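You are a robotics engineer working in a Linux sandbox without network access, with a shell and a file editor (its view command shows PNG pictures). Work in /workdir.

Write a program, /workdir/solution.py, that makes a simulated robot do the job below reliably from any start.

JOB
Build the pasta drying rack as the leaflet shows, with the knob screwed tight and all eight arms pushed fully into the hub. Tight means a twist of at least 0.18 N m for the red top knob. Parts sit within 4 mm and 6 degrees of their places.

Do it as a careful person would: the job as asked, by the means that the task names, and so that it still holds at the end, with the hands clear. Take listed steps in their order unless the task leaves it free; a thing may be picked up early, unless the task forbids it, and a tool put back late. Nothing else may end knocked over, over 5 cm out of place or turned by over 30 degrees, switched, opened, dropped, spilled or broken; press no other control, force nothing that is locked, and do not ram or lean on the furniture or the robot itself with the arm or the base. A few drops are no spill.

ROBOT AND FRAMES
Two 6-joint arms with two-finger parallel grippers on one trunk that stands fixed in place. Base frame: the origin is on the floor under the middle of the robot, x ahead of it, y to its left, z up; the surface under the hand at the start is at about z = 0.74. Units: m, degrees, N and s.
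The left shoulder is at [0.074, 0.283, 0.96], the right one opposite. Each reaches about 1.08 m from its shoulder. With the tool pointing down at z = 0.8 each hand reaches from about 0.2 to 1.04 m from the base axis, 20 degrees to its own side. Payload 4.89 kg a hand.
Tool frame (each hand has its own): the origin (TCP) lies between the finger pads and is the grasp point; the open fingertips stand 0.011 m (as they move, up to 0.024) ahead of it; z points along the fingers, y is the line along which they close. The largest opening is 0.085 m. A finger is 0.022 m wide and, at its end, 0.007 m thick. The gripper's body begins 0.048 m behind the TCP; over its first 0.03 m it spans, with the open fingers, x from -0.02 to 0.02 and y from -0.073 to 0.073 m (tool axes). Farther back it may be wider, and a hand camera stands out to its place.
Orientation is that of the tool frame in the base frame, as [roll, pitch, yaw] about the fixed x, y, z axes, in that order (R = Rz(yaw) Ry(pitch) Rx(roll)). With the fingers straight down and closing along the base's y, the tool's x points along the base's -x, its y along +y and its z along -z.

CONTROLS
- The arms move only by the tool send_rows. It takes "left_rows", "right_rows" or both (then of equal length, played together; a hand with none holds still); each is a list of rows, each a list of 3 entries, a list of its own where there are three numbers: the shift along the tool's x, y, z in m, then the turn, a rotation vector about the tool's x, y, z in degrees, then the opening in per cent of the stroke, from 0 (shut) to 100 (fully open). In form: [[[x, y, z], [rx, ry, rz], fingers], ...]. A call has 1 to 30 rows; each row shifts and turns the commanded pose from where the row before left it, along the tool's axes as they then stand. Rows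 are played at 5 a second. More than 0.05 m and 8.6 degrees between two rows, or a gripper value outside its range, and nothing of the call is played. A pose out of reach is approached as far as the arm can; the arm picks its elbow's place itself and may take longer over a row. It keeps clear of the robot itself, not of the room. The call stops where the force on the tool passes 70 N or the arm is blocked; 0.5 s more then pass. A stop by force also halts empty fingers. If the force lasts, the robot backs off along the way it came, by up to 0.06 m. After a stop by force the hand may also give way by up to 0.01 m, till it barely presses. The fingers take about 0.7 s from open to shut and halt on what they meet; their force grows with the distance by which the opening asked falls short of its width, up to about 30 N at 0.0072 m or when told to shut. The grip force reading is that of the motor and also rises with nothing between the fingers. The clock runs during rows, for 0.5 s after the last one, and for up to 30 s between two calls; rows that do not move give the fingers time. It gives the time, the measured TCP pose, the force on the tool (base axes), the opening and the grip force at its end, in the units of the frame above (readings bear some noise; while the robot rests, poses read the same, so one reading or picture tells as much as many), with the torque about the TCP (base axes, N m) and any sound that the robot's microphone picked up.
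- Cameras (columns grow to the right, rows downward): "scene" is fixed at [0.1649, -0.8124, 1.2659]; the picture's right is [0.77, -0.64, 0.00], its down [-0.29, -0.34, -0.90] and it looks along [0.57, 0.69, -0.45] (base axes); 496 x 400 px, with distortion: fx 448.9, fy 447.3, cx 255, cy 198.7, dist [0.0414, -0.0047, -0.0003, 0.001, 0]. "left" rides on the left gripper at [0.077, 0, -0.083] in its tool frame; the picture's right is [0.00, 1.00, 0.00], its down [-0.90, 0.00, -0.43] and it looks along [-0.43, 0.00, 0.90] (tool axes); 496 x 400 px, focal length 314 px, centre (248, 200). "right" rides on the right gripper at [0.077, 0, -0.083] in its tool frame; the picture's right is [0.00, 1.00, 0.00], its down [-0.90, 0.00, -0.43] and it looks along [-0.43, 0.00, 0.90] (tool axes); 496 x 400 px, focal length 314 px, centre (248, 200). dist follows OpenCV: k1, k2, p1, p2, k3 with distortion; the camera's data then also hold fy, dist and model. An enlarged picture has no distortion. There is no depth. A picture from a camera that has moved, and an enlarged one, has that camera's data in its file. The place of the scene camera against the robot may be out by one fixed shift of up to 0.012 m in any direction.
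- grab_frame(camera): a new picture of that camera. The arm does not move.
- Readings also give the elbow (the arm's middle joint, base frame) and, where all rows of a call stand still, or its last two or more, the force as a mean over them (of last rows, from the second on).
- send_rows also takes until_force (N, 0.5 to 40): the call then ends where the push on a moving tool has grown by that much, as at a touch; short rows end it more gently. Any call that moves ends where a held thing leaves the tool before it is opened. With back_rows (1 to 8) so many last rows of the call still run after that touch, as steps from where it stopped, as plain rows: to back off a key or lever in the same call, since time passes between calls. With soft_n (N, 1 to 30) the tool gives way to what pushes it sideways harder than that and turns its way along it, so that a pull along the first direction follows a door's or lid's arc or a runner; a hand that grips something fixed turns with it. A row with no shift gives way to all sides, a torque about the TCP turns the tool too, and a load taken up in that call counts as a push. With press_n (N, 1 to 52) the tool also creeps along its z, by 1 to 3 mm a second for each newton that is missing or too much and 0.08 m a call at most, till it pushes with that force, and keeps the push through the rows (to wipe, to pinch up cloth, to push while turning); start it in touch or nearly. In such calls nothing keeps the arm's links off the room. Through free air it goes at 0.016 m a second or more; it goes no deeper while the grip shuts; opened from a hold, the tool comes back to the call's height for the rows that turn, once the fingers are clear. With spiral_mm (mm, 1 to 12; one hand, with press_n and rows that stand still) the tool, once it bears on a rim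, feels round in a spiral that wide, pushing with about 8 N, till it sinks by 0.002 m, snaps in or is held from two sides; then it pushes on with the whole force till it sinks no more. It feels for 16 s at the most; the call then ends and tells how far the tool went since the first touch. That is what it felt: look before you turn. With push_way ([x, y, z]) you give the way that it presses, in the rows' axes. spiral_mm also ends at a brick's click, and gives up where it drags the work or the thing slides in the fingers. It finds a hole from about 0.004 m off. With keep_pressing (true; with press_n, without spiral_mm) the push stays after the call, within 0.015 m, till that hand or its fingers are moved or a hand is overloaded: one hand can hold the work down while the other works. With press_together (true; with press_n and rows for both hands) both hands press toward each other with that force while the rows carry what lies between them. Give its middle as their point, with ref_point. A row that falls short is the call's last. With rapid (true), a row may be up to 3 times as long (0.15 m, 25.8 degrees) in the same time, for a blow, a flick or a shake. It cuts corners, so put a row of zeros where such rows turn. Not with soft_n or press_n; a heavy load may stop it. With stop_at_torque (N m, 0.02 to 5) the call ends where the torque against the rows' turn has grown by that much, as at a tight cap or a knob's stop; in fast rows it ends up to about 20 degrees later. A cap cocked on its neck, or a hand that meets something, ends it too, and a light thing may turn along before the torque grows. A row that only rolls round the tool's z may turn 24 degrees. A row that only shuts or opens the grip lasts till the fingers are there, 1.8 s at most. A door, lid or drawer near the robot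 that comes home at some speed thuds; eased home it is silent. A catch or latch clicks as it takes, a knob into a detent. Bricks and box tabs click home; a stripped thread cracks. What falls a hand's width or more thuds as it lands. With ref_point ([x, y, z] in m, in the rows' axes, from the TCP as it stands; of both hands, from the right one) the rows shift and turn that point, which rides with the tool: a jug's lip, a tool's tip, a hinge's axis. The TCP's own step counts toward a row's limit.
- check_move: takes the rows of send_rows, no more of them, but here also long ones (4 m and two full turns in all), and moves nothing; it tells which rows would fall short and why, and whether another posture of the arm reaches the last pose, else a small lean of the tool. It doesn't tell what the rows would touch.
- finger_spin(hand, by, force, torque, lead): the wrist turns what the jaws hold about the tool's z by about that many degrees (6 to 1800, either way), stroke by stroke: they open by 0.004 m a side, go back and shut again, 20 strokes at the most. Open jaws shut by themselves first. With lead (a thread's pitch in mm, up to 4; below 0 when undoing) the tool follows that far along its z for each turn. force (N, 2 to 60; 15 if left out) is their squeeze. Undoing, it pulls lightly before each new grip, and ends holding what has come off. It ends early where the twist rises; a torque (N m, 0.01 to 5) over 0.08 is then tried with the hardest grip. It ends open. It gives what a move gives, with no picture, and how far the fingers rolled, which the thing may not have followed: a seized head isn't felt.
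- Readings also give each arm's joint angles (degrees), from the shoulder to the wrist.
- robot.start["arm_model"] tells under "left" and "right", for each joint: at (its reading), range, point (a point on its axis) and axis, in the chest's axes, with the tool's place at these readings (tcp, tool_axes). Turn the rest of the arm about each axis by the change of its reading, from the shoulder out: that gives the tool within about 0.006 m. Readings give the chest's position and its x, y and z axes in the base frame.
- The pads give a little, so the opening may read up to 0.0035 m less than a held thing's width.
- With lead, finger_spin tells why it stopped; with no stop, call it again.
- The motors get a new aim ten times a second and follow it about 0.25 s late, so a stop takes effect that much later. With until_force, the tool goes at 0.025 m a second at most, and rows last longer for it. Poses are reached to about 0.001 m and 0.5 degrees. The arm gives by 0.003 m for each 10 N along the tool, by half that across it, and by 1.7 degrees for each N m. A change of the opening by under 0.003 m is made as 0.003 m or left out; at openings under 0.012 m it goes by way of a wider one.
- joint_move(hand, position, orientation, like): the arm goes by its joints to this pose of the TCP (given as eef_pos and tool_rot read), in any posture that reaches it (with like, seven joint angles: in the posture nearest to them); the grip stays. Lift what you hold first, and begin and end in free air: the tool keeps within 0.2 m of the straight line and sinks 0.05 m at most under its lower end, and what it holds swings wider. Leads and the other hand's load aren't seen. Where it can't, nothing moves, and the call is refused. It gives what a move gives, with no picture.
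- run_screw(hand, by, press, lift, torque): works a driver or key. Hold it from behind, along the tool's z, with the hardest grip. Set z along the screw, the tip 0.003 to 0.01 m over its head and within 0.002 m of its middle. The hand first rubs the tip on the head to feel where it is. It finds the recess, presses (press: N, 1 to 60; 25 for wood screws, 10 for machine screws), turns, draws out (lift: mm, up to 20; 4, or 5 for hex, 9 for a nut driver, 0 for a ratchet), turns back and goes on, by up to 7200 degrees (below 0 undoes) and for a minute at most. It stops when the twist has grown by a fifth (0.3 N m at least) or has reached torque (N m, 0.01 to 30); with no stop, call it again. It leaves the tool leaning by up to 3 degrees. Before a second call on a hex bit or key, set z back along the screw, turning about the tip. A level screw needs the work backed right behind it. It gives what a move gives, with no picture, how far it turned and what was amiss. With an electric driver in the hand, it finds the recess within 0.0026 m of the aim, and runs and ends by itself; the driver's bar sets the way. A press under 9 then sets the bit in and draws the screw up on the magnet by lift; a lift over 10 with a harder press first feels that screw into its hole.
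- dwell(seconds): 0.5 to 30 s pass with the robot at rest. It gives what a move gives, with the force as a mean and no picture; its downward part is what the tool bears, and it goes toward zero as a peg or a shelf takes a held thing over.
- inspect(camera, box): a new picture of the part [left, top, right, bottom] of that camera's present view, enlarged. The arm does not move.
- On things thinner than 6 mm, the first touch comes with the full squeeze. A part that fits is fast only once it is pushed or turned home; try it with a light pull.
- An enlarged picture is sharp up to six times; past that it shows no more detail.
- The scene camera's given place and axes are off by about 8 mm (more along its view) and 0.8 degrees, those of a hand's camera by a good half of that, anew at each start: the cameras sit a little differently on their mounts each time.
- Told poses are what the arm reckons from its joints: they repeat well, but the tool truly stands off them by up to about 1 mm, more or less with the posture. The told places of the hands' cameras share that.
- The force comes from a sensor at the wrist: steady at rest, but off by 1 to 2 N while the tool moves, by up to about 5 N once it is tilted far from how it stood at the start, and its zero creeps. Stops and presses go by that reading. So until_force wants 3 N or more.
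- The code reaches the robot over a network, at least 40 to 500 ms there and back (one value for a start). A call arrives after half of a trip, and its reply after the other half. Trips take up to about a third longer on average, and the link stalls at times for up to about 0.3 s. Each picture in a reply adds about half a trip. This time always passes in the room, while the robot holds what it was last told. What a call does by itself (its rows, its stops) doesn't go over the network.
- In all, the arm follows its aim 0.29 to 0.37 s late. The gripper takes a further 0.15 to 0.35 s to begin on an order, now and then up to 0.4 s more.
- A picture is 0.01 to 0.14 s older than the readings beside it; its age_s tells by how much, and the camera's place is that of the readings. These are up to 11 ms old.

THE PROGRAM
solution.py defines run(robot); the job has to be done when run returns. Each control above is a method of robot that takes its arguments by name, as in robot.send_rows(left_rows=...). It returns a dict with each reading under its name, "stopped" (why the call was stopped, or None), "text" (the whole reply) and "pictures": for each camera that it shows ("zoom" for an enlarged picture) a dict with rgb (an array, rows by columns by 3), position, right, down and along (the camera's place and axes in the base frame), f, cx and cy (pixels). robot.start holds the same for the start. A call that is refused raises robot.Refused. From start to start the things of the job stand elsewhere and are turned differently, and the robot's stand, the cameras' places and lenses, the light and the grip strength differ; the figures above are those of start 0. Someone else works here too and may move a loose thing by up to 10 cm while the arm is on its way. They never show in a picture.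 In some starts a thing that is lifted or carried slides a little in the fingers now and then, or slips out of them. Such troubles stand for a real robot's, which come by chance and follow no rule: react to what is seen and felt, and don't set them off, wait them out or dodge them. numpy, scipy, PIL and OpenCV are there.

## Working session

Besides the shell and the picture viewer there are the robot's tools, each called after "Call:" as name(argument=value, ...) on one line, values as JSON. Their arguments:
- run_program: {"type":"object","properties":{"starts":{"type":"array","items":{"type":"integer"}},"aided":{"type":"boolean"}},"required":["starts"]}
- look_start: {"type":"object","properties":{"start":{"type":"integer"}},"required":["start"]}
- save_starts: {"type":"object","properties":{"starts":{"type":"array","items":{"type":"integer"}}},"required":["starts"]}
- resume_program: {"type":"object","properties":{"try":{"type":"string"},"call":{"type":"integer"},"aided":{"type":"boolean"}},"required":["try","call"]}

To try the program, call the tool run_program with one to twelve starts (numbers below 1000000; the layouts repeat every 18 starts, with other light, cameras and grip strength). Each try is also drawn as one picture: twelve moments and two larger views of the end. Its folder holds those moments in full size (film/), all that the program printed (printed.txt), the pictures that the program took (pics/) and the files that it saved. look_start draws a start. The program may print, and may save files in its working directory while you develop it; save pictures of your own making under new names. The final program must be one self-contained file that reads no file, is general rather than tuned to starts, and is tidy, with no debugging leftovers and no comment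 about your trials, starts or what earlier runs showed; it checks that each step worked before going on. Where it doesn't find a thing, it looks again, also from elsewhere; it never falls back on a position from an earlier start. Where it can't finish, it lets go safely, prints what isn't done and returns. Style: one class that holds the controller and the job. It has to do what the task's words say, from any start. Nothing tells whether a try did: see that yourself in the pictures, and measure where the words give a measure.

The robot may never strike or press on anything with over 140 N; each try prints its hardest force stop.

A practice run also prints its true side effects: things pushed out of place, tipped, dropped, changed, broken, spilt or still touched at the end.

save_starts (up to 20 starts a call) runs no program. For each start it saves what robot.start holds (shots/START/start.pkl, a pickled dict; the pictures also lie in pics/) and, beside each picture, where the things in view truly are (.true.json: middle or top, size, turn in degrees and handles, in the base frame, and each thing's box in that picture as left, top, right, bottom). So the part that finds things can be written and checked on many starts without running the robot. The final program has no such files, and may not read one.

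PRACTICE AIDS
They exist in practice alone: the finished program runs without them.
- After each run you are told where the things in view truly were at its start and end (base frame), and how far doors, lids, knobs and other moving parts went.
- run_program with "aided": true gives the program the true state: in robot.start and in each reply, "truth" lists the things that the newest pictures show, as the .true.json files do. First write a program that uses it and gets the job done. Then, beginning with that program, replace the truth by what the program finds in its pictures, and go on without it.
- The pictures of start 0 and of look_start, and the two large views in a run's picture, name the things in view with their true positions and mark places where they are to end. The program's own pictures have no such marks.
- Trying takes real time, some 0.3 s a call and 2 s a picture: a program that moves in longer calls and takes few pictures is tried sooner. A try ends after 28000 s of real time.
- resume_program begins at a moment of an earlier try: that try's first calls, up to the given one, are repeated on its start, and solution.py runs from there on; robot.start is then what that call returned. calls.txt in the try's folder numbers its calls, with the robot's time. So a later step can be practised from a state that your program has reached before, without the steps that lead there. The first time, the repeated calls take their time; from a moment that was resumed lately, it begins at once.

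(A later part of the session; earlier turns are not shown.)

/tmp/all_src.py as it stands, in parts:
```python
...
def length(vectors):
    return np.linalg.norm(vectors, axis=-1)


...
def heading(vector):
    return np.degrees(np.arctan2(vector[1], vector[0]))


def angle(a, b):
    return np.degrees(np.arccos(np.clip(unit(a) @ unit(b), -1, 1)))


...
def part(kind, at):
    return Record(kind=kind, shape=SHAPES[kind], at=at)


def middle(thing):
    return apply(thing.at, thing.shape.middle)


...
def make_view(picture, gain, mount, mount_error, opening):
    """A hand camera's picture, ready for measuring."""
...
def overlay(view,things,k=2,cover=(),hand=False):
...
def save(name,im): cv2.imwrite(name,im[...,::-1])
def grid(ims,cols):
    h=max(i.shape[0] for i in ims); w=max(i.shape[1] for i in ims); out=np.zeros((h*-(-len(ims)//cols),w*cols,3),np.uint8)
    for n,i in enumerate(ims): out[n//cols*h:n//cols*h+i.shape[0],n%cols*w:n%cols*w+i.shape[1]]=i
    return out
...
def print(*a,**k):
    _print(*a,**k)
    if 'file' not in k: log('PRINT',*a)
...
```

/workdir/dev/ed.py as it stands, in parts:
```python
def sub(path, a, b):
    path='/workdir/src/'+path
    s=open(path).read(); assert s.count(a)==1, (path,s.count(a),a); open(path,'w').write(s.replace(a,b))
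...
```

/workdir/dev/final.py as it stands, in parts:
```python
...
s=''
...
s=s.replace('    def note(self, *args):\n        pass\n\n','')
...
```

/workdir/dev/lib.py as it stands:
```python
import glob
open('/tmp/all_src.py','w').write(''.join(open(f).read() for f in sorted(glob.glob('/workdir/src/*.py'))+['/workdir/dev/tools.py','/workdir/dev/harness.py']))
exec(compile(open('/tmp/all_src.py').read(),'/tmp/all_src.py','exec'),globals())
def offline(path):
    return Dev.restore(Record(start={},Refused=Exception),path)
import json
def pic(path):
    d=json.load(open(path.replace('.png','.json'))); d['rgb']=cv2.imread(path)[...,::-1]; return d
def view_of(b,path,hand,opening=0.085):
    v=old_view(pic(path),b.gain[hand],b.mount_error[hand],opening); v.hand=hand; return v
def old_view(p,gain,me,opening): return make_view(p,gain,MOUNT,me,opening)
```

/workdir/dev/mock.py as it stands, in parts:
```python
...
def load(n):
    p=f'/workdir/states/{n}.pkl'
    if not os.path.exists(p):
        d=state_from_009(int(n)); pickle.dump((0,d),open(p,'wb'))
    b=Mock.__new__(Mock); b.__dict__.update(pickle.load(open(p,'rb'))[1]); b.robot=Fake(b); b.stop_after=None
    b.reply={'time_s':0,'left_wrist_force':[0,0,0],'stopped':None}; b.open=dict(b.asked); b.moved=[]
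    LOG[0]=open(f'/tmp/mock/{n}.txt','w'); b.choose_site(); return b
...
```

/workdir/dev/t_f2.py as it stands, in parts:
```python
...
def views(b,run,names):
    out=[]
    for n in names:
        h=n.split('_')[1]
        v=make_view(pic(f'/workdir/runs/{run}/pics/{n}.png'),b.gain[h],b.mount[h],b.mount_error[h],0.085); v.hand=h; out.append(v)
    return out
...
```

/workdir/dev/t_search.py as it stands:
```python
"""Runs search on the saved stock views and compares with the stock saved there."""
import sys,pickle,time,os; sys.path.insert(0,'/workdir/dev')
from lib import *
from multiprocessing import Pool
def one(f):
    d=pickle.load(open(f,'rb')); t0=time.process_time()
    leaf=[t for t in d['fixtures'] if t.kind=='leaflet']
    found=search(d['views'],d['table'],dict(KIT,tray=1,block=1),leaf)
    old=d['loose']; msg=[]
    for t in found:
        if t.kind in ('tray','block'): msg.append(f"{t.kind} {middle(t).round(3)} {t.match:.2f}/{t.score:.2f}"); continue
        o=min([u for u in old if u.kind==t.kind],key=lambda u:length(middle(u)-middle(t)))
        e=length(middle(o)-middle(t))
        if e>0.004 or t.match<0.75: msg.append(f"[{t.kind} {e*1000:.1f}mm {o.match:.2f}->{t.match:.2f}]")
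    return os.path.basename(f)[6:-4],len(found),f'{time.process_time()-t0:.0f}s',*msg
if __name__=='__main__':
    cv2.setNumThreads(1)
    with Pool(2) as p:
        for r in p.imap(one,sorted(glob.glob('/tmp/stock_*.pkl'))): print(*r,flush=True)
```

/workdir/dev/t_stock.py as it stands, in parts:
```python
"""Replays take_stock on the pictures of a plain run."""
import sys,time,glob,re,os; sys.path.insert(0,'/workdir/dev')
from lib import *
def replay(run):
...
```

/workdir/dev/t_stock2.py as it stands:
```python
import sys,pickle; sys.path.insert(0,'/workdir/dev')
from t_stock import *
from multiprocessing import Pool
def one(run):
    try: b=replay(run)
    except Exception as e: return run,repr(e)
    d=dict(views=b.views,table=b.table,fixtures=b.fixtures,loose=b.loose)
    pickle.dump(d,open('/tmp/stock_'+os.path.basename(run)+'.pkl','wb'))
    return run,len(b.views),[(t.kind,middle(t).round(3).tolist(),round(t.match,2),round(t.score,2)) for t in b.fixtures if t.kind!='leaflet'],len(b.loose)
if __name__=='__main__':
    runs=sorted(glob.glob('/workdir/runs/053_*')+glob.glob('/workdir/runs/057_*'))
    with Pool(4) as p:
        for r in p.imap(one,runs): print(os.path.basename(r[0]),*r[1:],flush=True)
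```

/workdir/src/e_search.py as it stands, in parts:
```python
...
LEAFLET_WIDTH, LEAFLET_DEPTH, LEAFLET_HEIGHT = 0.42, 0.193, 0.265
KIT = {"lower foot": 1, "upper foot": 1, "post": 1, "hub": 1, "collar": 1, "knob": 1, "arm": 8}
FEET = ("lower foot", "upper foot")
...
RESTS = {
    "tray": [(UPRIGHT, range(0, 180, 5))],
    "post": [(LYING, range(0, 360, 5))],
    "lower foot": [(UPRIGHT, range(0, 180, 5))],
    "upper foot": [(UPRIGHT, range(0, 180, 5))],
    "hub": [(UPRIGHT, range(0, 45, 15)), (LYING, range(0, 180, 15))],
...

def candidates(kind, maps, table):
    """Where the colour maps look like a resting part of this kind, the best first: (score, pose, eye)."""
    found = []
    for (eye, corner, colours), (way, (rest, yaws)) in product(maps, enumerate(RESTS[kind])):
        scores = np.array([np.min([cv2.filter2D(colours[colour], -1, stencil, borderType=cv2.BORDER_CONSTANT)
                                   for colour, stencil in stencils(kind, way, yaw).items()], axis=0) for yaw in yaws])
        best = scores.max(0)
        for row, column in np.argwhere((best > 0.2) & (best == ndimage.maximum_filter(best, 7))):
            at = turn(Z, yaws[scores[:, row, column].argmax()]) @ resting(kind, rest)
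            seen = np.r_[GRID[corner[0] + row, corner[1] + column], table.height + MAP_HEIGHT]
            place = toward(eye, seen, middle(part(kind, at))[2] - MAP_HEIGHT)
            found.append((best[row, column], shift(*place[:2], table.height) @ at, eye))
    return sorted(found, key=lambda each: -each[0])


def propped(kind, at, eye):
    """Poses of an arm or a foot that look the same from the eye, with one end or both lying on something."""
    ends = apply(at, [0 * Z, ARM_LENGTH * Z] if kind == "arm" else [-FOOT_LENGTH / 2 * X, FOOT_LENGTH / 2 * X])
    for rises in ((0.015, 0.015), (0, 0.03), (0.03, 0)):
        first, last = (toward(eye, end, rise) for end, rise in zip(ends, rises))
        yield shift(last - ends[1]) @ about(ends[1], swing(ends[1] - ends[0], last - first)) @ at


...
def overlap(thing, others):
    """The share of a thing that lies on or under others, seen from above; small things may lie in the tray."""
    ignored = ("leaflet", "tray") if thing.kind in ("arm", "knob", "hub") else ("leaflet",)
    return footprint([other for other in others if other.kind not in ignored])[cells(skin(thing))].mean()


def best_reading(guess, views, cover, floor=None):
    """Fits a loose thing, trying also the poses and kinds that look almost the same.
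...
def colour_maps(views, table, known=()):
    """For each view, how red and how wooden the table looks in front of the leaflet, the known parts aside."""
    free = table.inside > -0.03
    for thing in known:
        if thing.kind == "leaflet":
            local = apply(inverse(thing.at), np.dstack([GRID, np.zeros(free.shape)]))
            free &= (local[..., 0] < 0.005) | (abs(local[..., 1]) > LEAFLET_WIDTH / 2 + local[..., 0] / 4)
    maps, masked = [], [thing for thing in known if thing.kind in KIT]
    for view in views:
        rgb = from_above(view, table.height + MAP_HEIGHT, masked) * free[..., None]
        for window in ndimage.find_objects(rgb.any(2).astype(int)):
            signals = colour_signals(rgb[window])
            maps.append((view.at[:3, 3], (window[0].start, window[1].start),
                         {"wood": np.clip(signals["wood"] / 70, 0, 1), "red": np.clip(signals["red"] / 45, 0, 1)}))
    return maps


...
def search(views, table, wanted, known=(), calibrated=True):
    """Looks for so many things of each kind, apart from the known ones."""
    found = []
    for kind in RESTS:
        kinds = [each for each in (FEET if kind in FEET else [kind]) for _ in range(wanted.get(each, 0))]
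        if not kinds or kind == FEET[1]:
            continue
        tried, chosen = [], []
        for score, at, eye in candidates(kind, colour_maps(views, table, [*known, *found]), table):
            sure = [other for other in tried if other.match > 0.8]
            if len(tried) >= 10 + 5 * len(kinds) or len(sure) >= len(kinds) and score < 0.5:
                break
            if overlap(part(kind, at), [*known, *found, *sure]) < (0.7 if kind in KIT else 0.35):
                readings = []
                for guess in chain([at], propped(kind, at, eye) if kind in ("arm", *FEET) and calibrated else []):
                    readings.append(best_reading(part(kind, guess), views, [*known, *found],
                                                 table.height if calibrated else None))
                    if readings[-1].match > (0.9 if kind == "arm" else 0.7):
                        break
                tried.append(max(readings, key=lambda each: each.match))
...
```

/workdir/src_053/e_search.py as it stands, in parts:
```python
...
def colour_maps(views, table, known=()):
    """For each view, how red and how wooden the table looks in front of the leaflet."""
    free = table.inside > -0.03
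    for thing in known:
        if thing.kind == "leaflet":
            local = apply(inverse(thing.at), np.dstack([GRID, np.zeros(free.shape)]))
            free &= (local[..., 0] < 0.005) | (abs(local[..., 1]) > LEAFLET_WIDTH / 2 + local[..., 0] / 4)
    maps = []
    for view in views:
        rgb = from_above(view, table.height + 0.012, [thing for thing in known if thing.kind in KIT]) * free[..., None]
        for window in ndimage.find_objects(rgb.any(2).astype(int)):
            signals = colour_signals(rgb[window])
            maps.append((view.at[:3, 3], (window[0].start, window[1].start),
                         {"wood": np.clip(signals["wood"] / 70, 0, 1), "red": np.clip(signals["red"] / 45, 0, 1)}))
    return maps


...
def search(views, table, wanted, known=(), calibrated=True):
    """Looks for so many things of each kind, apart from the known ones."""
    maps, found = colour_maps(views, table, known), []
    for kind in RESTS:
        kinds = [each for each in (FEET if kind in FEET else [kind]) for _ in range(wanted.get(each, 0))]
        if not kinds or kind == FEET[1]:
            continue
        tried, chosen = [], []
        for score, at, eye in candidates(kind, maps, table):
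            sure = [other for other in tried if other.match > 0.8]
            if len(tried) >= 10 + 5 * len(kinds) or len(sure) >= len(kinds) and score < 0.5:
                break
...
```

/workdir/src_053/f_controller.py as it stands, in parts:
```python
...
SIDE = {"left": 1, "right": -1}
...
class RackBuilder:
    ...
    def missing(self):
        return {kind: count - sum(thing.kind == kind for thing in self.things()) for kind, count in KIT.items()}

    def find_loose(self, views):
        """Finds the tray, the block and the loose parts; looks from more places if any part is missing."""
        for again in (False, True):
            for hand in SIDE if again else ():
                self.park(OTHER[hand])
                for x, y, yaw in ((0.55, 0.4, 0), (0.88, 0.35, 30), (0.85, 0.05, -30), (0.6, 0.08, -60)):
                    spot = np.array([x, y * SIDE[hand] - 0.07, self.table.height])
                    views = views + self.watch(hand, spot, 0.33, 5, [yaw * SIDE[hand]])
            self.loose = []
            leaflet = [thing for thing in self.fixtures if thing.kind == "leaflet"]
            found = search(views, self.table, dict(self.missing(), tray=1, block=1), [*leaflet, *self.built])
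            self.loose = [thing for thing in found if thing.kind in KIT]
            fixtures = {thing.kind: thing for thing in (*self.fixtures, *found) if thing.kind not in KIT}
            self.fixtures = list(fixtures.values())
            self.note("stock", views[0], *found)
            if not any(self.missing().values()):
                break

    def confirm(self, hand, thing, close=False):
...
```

```bash
cd /workdir && cat > dev/t_prop.py <<'EOF'
import sys,pickle; sys.path.insert(0,'/workdir/dev')
from t_stock import *
run='/workdir/runs/057_start93'
b=replay(run)
def V(names):
    out=[]
    for n in names:
        h=n.split('_')[1]
        v=make_view(pic(f'{run}/pics/{n}.png'),b.gain[h],b.mount[h],b.mount_error[h],0.085); v.hand=h; out.append(v)
    return out
leaf=[t for t in b.fixtures if t.kind=='leaflet']
ims=[]
for names in (['103_left','105_left','109_right','111_right'],['103_left','105_left','109_right','111_right','125_right','127_right','131_right','133_right']):
    views=V(names)
    found=search(views,b.table,dict(KIT,tray=1,block=1),leaf)
    print(len(found),[(t.kind,middle(t).round(3).tolist(),round(t.match,2),round(angle(t.at[:3,2],Z),1)) for t in found if 'foot' in t.kind or t.kind=='block'])
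    for score,at,eye in candidates('lower foot',colour_maps(views,b.table,leaf+[t for t in found if t.kind=='post']),b.table)[:14]:
        if length(at[:2,3]-(0.9,-0.32))<0.06:
            rs=[best_reading(part('lower foot',g),views,[],b.table.height) for g in [at,*propped('lower foot',at,eye)]]
            print('  ',round(score,2),at[:2,3].round(3),round(heading(at[:3,0])),[round(r.match,2) for r in rs])
ims=[overlay(v,found,1) for v in views[2:]]
save('m.png',grid(ims,3))
EOF
python3 dev/t_prop.py
```

```text
15 [('lower foot', [0.664, -0.159, 0.757], np.float64(0.94), np.float64(0.2)), ('upper foot', [0.902, -0.32, 0.774], np.float64(0.96), np.float64(14.0))]
   0.54 [ 0.915 -0.313] 125 [np.float64(0.24), np.float64(0.35), np.float64(0.96), np.float64(0.17)]
   0.37 [ 0.93  -0.318] 115 [np.float64(0.15), np.float64(0.18), np.float64(0.26), np.float64(0.18)]
   0.37 [ 0.948 -0.357] 115 [np.float64(0.08), np.float64(0.09), np.float64(0.12), np.float64(0.08)]
16 [('lower foot', [0.664, -0.158, 0.754], np.float64(0.95), np.float64(0.5)), ('upper foot', [0.901, -0.32, 0.775], np.float64(0.93), np.float64(15.8)), ('block', [0.839, -0.289, 0.77], np.float64(0.9), np.float64(0.4))]
   0.55 [ 0.906 -0.3  ] 125 [np.float64(0.15), np.float64(0.13), np.float64(0.93), np.float64(0.26)]
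   0.55 [ 0.912 -0.314] 120 [np.float64(0.21), np.float64(0.23), np.float64(0.93), np.float64(0.26)]
   0.54 [ 0.915 -0.313] 125 [np.float64(0.21), np.float64(0.21), np.float64(0.93), np.float64(0.2)]
   0.41 [ 0.906 -0.322] 130 [np.float64(0.12), np.float64(0.15), np.float64(0.93), np.float64(0.27)]
   0.41 [ 0.894 -0.307] 130 [np.float64(0.1), np.float64(0.19), np.float64(0.58), np.float64(0.17)]
   0.41 [ 0.879 -0.289] 130 [np.float64(0.08), np.float64(0.2), np.float64(0.29), np.float64(0.18)]
   0.37 [ 0.93  -0.318] 115 [np.float64(0.08), np.float64(0.11), np.float64(0.16), np.float64(0.12)]
   0.37 [ 0.948 -0.357] 115 [np.float64(0.05), np.float64(0.04), np.float64(0.26), np.float64(0.07)]
```

View /workdir/m.png

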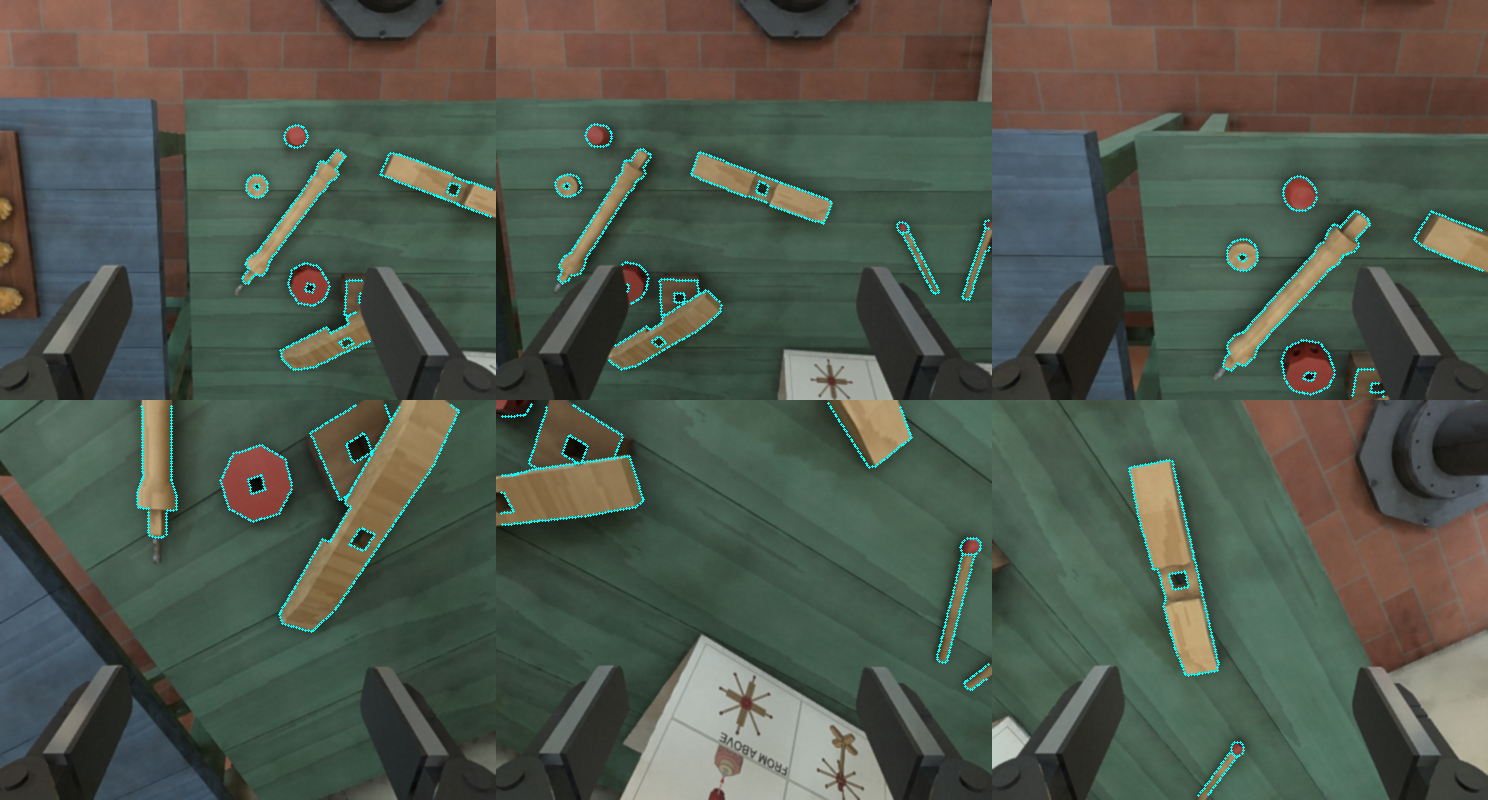

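```bash
cd /workdir && cat > dev/t_collar.py <<'EOF'
import sys,pickle; sys.path.insert(0,'/workdir/dev')
from lib import *
ims=[]
for r in ('053_start83','057_start95','057_start113'):
    d=pickle.load(open(f'/tmp/stock_{r}.pkl','rb'))
    leaf=[t for t in d['fixtures'] if t.kind=='leaflet']
    found=search(d['views'],d['table'],dict(KIT,tray=1,block=1),leaf)
    lost=[o for o in d['loose'] if min(length(middle(o)-middle(t)) for t in found)>0.01]
    print(r,[(o.kind,middle(o).round(3),o.score) for o in lost],'leaflet',leaf[0].at[:3,3].round(3),heading(leaf[0].at[:3,0]))
    maps=colour_maps(d['views'],d['table'],leaf+found); n=0; C=[]
    for score,at,eye in candidates('collar',maps,d['table']):
        o=overlap(part('collar',at),found)
        if o<0.7:
            n+=1; C.append((at,eye))
            if n<6 or length(middle(part('collar',at))-middle(lost[0]))<0.015: print('  ',n,round(score,2),middle(part('collar',at)).round(3),at[2,2].round(1),'overlap',round(o,2),'eye',eye.round(2))
            if n>40: break
    for k in (0,7):
        v=min(d['views'],key=lambda v:length(v.at[:3,3]-C[k][1]))
        ims.append(overlay(v,[part('collar',at) for at,eye in C[:15] if length(eye-C[k][1])<0.001],1))
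save('m.png',grid(ims,3))
EOF
python3 dev/t_collar.py
```

```text
053_start83 [('collar', array([ 0.817, -0.136,  0.745]), np.float32(0.6400154))] leaflet [ 0.946 -0.028  0.739] 6.5
   1 0.68 [0.519 0.024 0.745] 1.0 overlap 0.0 eye [0.62 0.38 1.24]
   2 0.64 [0.521 0.023 0.756] 0.0 overlap 0.0 eye [0.62 0.38 1.24]
   3 0.62 [ 0.518 -0.268  0.756] 0.0 overlap 0.0 eye [0.62 0.09 1.24]
   4 0.61 [ 0.519 -0.267  0.745] 1.0 overlap 0.0 eye [0.62 0.09 1.24]
   5 0.58 [ 0.516 -0.155  0.745] 1.0 overlap 0.0 eye [0.62 0.09 1.24]
   35 0.48 [ 0.822 -0.128  0.756] 0.0 overlap 0.41 eye [ 0.77 -0.12  1.  ]
057_start95 [('collar', array([ 0.855, -0.123,  0.745]), np.float32(0.7369291))] leaflet [ 0.923 -0.037  0.739] 4.0
   1 0.67 [ 0.871 -0.373  0.756] 0.0 overlap 0.67 eye [ 0.48 -0.46  1.06]
   2 0.66 [ 0.842 -0.134  0.756] 0.0 overlap 0.0 eye [ 0.74 -0.25  0.99]
   3 0.61 [ 0.836 -0.128  0.756] 0.0 overlap 0.0 eye [ 0.59 -0.15  1.02]
   4 0.6 [ 0.842 -0.137  0.756] 0.0 overlap 0.0 eye [ 0.62 -0.47  1.23]
   5 0.58 [ 0.869 -0.42   0.756] 0.0 overlap 0.51 eye [0.73 0.05 1.04]
   30 0.41 [ 0.856 -0.124  0.745] 1.0 overlap 0.51 eye [ 0.73 -0.06  0.99]
057_start113 [('collar', array([ 0.854, -0.123,  0.746]), np.float32(0.7613293))] leaflet [ 0.923 -0.046  0.739] 5.0
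   1 0.62 [ 0.837 -0.125  0.756] 0.0 overlap 0.05 eye [0.56 0.07 1.06]
   2 0.52 [ 0.836 -0.128  0.756] 0.0 overlap 0.0 eye [ 0.58 -0.15  1.02]
   3 0.51 [ 0.86  -0.11   0.756] 0.0 overlap 0.38 eye [0.73 0.04 1.04]
   4 0.51 [ 0.842 -0.133  0.756] 0.0 overlap 0.02 eye [ 0.74 -0.25  0.99]
   5 0.51 [ 0.868 -0.41   0.745] 1.0 overlap 0.54 eye [0.73 0.04 1.04]
```

View /workdir/m.png

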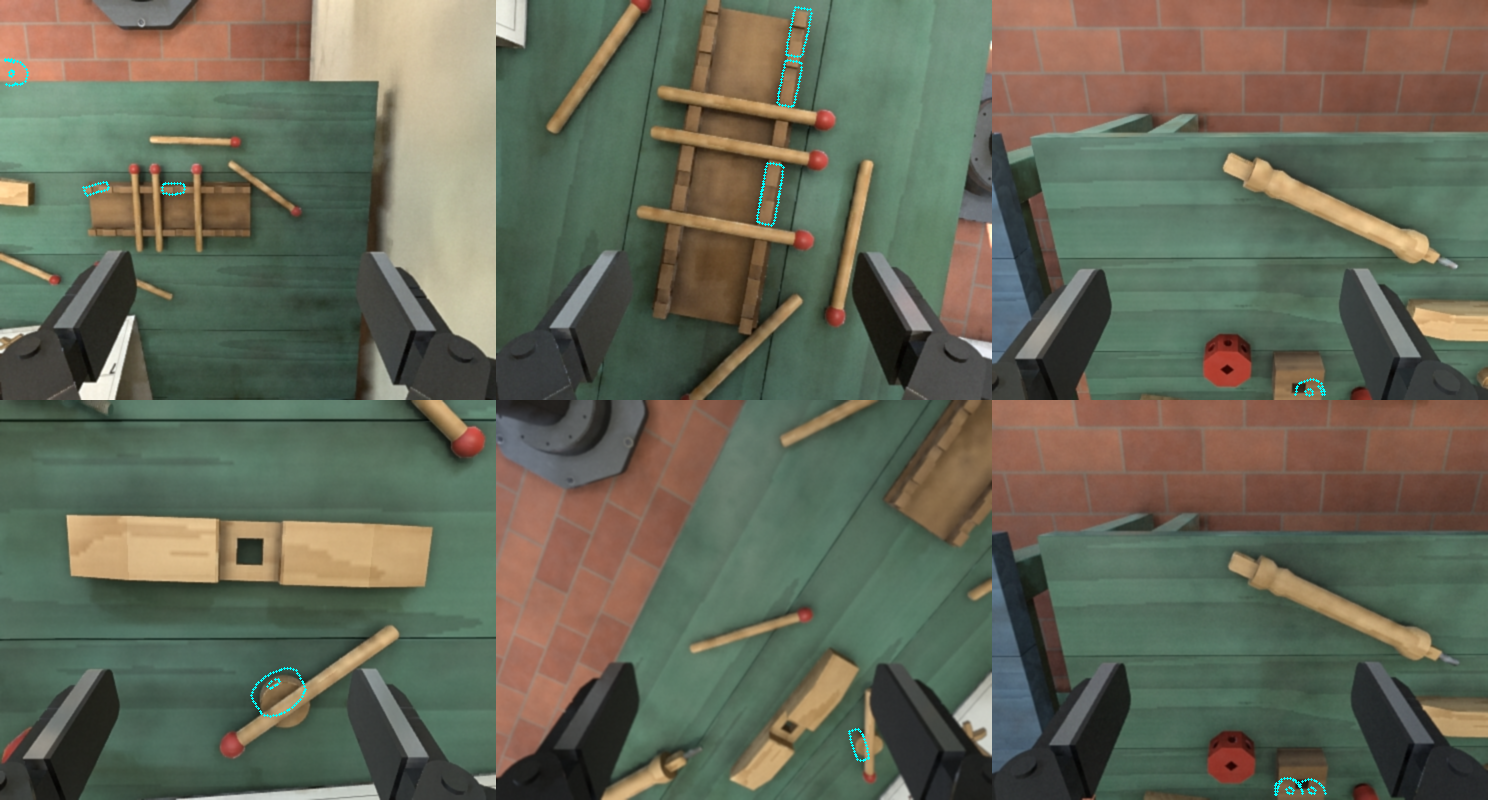

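```bash
cd /workdir && python3 - <<'EOF'
exec(open('dev/ed.py').read())
sub('e_search.py','''    found = []
    for kind in RESTS:''','''    maps, found = colour_maps(views, table, known), []
    for kind in RESTS:''')
sub('e_search.py','''candidates(kind, colour_maps(views, table, [*known, *found]), table):
            sure''','''candidates(kind, maps, table):
            sure''')
sub('e_search.py','''in front of the leaflet, the known parts aside."""''','''in front of the leaflet."""''')
sub('e_search.py','''            if len(tried) >= 10 + 5 * len(kinds) or len(sure) >= len(kinds) and score < 0.5:
''','''            enough = len(sure) >= len(kinds)
            most = 10 + 5 * len(kinds) if enough or kind == "tray" or not calibrated else 60
            if len(tried) >= most or enough and score < 0.5:
''')
EOF
time python3 dev/t_search.py
```

```text
053_start82 16 24s tray [0.73  0.35  0.752] 0.64/0.60 block [ 0.839 -0.29   0.77 ] 0.92/0.73 [knob 1.5mm 0.71->0.71]
053_start83 16 25s tray [0.73  0.25  0.752] 0.59/0.66 block [ 0.839 -0.391  0.769] 0.91/0.59
053_start84 16 18s tray [0.73  0.299 0.752] 0.51/0.61 block [ 0.84  -0.34   0.769] 0.99/0.59
053_start85 16 20s tray [0.73  0.351 0.752] 0.47/0.57 block [ 0.841 -0.289  0.769] 0.94/0.74
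053_start86 16 20s tray [0.729 0.25  0.752] 0.58/0.54 block [ 0.84  -0.39   0.769] 0.91/0.66
053_start87 16 20s tray [0.631 0.25  0.752] 0.55/0.58 block [ 0.74  -0.39   0.769] 0.93/0.59
053_start88 16 21s tray [0.729 0.25  0.75 ] 0.54/0.49 block [ 0.84  -0.389  0.77 ] 0.92/0.68
053_start89 16 21s tray [0.63  0.251 0.753] 0.58/0.59 block [ 0.739 -0.389  0.769] 0.99/0.66
053_start90 16 18s tray [0.731 0.25  0.751] 0.57/0.56 block [ 0.841 -0.391  0.769] 0.93/0.63
053_start91 16 17s tray [0.679 0.25  0.752] 0.50/0.51 block [ 0.789 -0.39   0.77 ] 0.97/0.69
057_start113 16 39s tray [0.73  0.25  0.752] 0.46/0.50 block [ 0.841 -0.39   0.769] 0.96/0.59
057_start124 16 17s tray [0.73  0.25  0.752] 0.51/0.50 block [ 0.84  -0.389  0.769] 0.88/0.61
057_start92 16 21s tray [0.629 0.25  0.75 ] 0.55/0.60 block [ 0.739 -0.389  0.769] 0.94/0.79
057_start93 16 16s tray [0.729 0.351 0.753] 0.50/0.53 block [ 0.839 -0.289  0.77 ] 0.96/0.50
057_start94 16 25s tray [0.679 0.25  0.752] 0.44/0.77 block [ 0.79 -0.39  0.77] 0.92/0.65 [knob 0.1mm 0.74->0.74] [arm 5.3mm 0.95->0.86]
057_start95 16 28s tray [0.73  0.251 0.752] 0.42/0.51 block [ 0.841 -0.39   0.769] 0.99/0.73
057_start96 16 20s tray [0.625 0.251 0.752] 0.60/0.55 block [ 0.741 -0.389  0.769] 0.96/0.67
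057_start97 16 18s tray [0.73  0.25  0.752] 0.60/0.56 block [ 0.84  -0.388  0.77 ] 0.85/0.60
057_start98 16 36s tray [0.68  0.248 0.752] 0.47/0.65 [lower foot 2.8mm 0.79->0.75] block [ 0.789 -0.392  0.769] 0.92/0.63
057_start99 16 15s tray [0.729 0.25  0.751] 0.54/0.58 block [ 0.839 -0.389  0.767] 0.85/0.66
real	3m43.699s
user	7m17.167s
sys	0m1.570s
```

```bash
cd /workdir && python3 - <<'EOF'
exec(open('dev/ed.py').read())
sub('f_controller.py','''            if not any(self.missing().values()):
                break
''','''            if not any(self.missing().values()) and {"tray", "block"} <= set(fixtures):
                break
''')
sub('f_controller.py','''looks from more places if any part is missing."""''','''looks from more places if any of them is missing."""''')
EOF
cat dev/final.py; python3 dev/final.py && cp solution.py final_b.py && cat >> solution.py <<'EOF'


_run = run
class Fresh:
    def __init__(s, robot):
        s._r = robot; pics = {}
        for h in SIDE:
            r = robot.grab_frame(camera=h); pics[h] = r["pictures"][h]
        s.start = dict(r, pictures=pics)
    def __getattr__(s, name): return getattr(s._r, name)
def run(robot): _run(Fresh(robot))
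EOF
python3 dev/t_stock2.py | cut -c1-60,100-190 | sed 's/np.float..//g' | awk '{print $1,$2,$NF}' | tr '\n' ';'
```

```text
import glob,re,ast
parts=[open(f).read().strip('\n') for f in sorted(glob.glob('/workdir/src/*.py'))]
s=''
for p in parts:
    s+=('' if not s else '\n\n' if p.startswith('    ') else '\n\n\n')+p
s=s.replace('    def note(self, *args):\n        pass\n\n','')
s='\n'.join(l for l in s.split('\n') if not l.strip().startswith('self.note('))+'\n'
assert 'note(' not in s
tree=ast.parse(s); open('/workdir/solution.py','w').write(s)
print(len(s.split('\n')),'lines; long:',[(i+1,len(l)) for i,l in enumerate(s.split('\n')) if len(l)>120])
names=[n.name for n in ast.walk(tree) if isinstance(n,(ast.FunctionDef,ast.ClassDef))]
names+=[t.id for n in tree.body if isinstance(n,ast.Assign) for x in n.targets for t in ast.walk(x) if isinstance(t,ast.Name)]
names+=[a.asname or a.name for n in tree.body if isinstance(n,(ast.Import,ast.ImportFrom)) for a in n.names]
print('unused:',[n for n in names if len(re.findall(r'\b'+n+r'\b',s))<2])
for f in ast.walk(tree):
    if isinstance(f,ast.FunctionDef):
        st={n.id for n in ast.walk(f) if isinstance(n,ast.Name) and isinstance(n.ctx,ast.Store)}|{a.arg for a in f.args.args}
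        ld={n.id for n in ast.walk(f) if isinstance(n,ast.Name) and isinstance(n.ctx,ast.Load)}
        if st-ld-{'_','self'}: print('unused local',f.name,st-ld-{'_','self'})
print('attrs:',[a for a in set(re.findall(r'self\.(\w+)',s)) if len(re.findall(r'\b'+a+r'\b',s))<2])
print('classes',[n.name for n in ast.walk(tree) if isinstance(n,ast.ClassDef)], 'open(' in s, 'truth' in s)
2007 lines; long: []
unused: ['__init__']
attrs: []
classes ['RackBuilder'] False False
053_start82 12 14;053_start83 12 14;053_start84 12 13;053_start85 12 14;053_start86 12 14;053_start87 12 14;053_start88 12 14;053_start89 12 14;053_start90 12 14;053_start91 12 14;057_start113 12 14;057_start124 12 14;057_start92 12 14;057_start93 12 14;057_start94 12 14;057_start95 12 14;057_start96 12 14;057_start97 12 14;057_start98 12 14;057_start99 12 14;
```

Call:
resume_program(try="057_start93", call=81)

```text
start 93: the program crashed; ended at 167 s after 2 calls; force stops 0; side effects: none; picture: runs/058_start93/film.png
truly, at the start (base frame, m): lower rack foot middle [0.619, 0.044, 0.754], turned 70.0 degrees; upper rack foot middle [0.722, -0.158, 0.754], turned 78.0 degrees; turned rack post middle [0.881, -0.138, 0.757], turned 55.0 degrees; red rack hub middle [0.823, -0.378, 0.754], turned -12.0 degrees; wooden collar middle [0.855, -0.049, 0.746], turned -28.0 degrees; drying arm middle [0.725, 0.462, 0.761], turned 180.0 degrees; drying arm middle [0.781, 0.101, 0.746], turned -149.0 degrees; drying arm middle [0.835, 0.345, 0.746], turned 97.0 degrees; drying arm middle [0.784, 0.2, 0.746], turned 170.0 degrees; drying arm middle [0.725, 0.334, 0.761], turned 180.0 degrees; drying arm middle [0.673, 0.53, 0.746], turned -8.0 degrees; drying arm middle [0.725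, 0.27, 0.761], turned 180.0 degrees; drying arm middle [0.627, 0.388, 0.746], turned -89.0 degrees; red top knob middle [0.586, -0.406, 0.755], turned 170.0 degrees
truly, at the end (base frame, m): lower rack foot middle [0.665, -0.159, 0.754], turned 70.0 degrees; upper rack foot middle [0.902, -0.321, 0.776], turned 39.0 degrees; turned rack post middle [0.725, -0.417, 0.757], turned 55.0 degrees; red rack hub middle [0.823, -0.378, 0.754], turned -12.0 degrees; wooden collar middle [0.663, -0.464, 0.746], turned -28.0 degrees; drying arm middle [0.725, 0.462, 0.761], turned 180.0 degrees; drying arm middle [0.781, 0.101, 0.746], turned -149.0 degrees; drying arm middle [0.835, 0.345, 0.746], turned 97.0 degrees; drying arm middle [0.784, 0.2, 0.746], turned 170.0 degrees; drying arm middle [0.725, 0.334, 0.761], turned 180.0 degrees; drying arm middle [0.673, 0.53, 0.746], turned -8.0 degrees; drying arm middle [0.725, 0.27, 0.761], turned 180.0 degrees; drying arm middle [0.627, 0.388, 0.746], turned -89.0 degrees; red top knob middle [0.586, -0.406, 0.755], turned 170.0 degrees
Traceback (most recent call last):
  File "solution.py", line 2017, in run
    def run(robot): _run(Fresh(robot))
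                    ~~~~^^^^^^^^^^^^^^
  File "solution.py", line 2002, in run
    builder = RackBuilder(robot)
  File "solution.py", line 982, in __init__
    self.aim = {hand: self.tool(hand) for hand in SIDE}
                      ~~~~~~~~~^^^^^^
  File "solution.py", line 1000, in tool
    axes = Rotation.from_euler("xyz", self.reply[hand + "_tool_rot"], degrees=True).as_matrix()
                                      ~~~~~~~~~~^^^^^^^^^^^^^^^^^^^^
KeyError: 'left_tool_rot'
```

```bash
cd /workdir && sed -i 's/s.start = dict(r, pictures=pics)/s.start = dict(robot.dwell(seconds=0.5), pictures=pics)/' solution.py && cat > dev/t_one.py <<'EOF'
import sys,pickle; sys.path.insert(0,'/workdir/dev')
from lib import *
d=pickle.load(open('/tmp/stock_053_start84.pkl','rb'))
for t in d['fixtures'][1:]+d['loose']: print(t.kind,middle(t).round(3),round(t.match,2),round(t.score,2))
save('m.png',grid([overlay(v,d['fixtures'][1:]+d['loose'],1) for v in d['views']],4))
EOF
python3 dev/t_one.py
```

```text
tray [0.73  0.3   0.751] 0.56 0.57
block [ 0.84  -0.34   0.769] 1.0 0.59
post [ 0.893 -0.382  0.755] 0.99 0.83
lower foot [0.673 0.005 0.754] 0.99 0.9
upper foot [ 0.854 -0.233  0.754] 0.96 0.79
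hub [ 0.657 -0.138  0.754] 0.97 0.96
knob [ 0.594 -0.227  0.755] 0.98 0.95
arm [0.702 0.105 0.747] 0.99 0.79
arm [0.601 0.284 0.746] 1.0 0.77
arm [0.612 0.434 0.747] 1.0 0.75
arm [0.789 0.473 0.747] 1.0 0.74
arm [0.724 0.347 0.762] 0.98 0.6
arm [0.724 0.283 0.761] 0.99 0.58
arm [0.724 0.187 0.762] 0.92 0.64
collar [ 0.614 -0.346  0.745] 0.9 0.87
```

View /workdir/m.png

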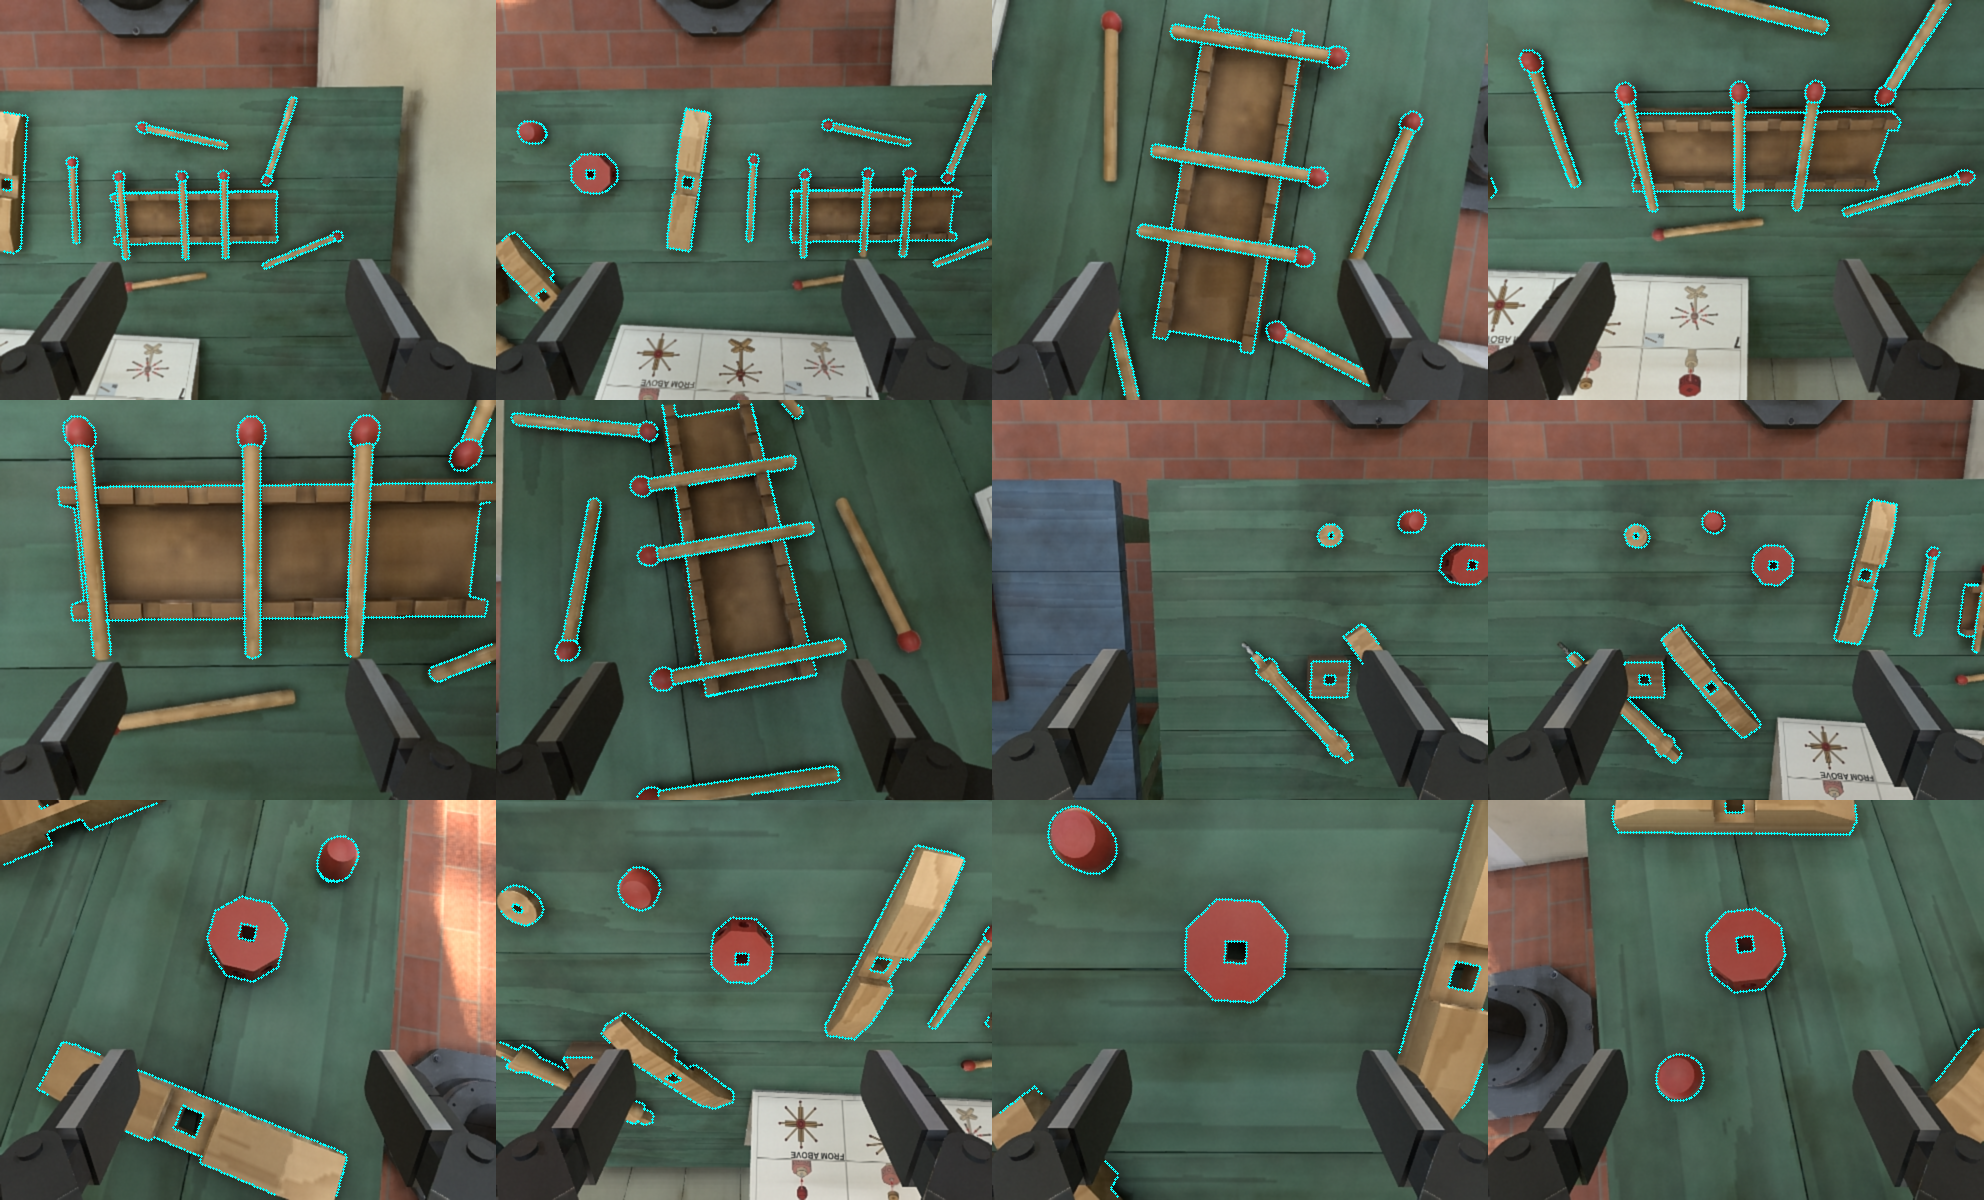

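Call:
resume_program(try="057_start93", call=81)

```text
start 93: the program ran to its end; ended at 966 s after 302 calls; force stops 0; side effects: none; picture: runs/059_start93/film.png
truly, at the start (base frame, m): lower rack foot middle [0.619, 0.044, 0.754], turned 70.0 degrees; upper rack foot middle [0.722, -0.158, 0.754], turned 78.0 degrees; turned rack post middle [0.881, -0.138, 0.757], turned 55.0 degrees; red rack hub middle [0.823, -0.378, 0.754], turned -12.0 degrees; wooden collar middle [0.855, -0.049, 0.746], turned -28.0 degrees; drying arm middle [0.725, 0.462, 0.761], turned 180.0 degrees; drying arm middle [0.781, 0.101, 0.746], turned -149.0 degrees; drying arm middle [0.835, 0.345, 0.746], turned 97.0 degrees; drying arm middle [0.784, 0.2, 0.746], turned 170.0 degrees; drying arm middle [0.725, 0.334, 0.761], turned 180.0 degrees; drying arm middle [0.673, 0.53, 0.746], turned -8.0 degrees; drying arm middle [0.725, 0.27, 0.761], turned 180.0 degrees; drying arm middle [0.627, 0.388, 0.746], turned -89.0 degrees; red top knob middle [0.586, -0.406, 0.755], turned 170.0 degrees
truly, at the end (base frame, m): lower rack foot middle [0.688, -0.134, 0.754], turned 71.0 degrees; upper rack foot middle [0.937, -0.296, 0.758], turned 29.0 degrees; turned rack post middle [0.725, -0.417, 0.757], turned 55.0 degrees; red rack hub middle [0.823, -0.378, 0.754], turned -12.0 degrees; wooden collar middle [0.663, -0.464, 0.746], turned -28.0 degrees; drying arm middle [0.725, 0.462, 0.761], turned 180.0 degrees; drying arm middle [0.682, 0.165, 0.746], turned 151.0 degrees; drying arm middle [0.835, 0.345, 0.746], turned 97.0 degrees; drying arm middle [0.784, 0.2, 0.746], turned 170.0 degrees; drying arm middle [0.725, 0.334, 0.761], turned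 180.0 degrees; drying arm middle [0.673, 0.53, 0.746], turned -8.0 degrees; drying arm middle [0.725, 0.27, 0.761], turned 180.0 degrees; drying arm middle [0.627, 0.388, 0.746], turned -89.0 degrees; red top knob middle [0.586, -0.406, 0.755], turned 170.0 degrees
Setback: the right hand has lost what it held.
Setback: no upper foot is to be seen.
Setback: the right hand has lost what it held.
Setback: no upper foot is to be seen.
Setback: no upper foot is to be seen.
Setback: no upper foot is to be seen.
Setback: the upper foot is not where it was.
Not done: fit the upper foot, fit the post, fit the hub, fit the collar, fit the knob, tighten the knob, push in arm 1, push in arm 2, push in arm 3, push in arm 4, push in arm 5, push in arm 6, push in arm 7, push in arm 8, look the rack over.
```

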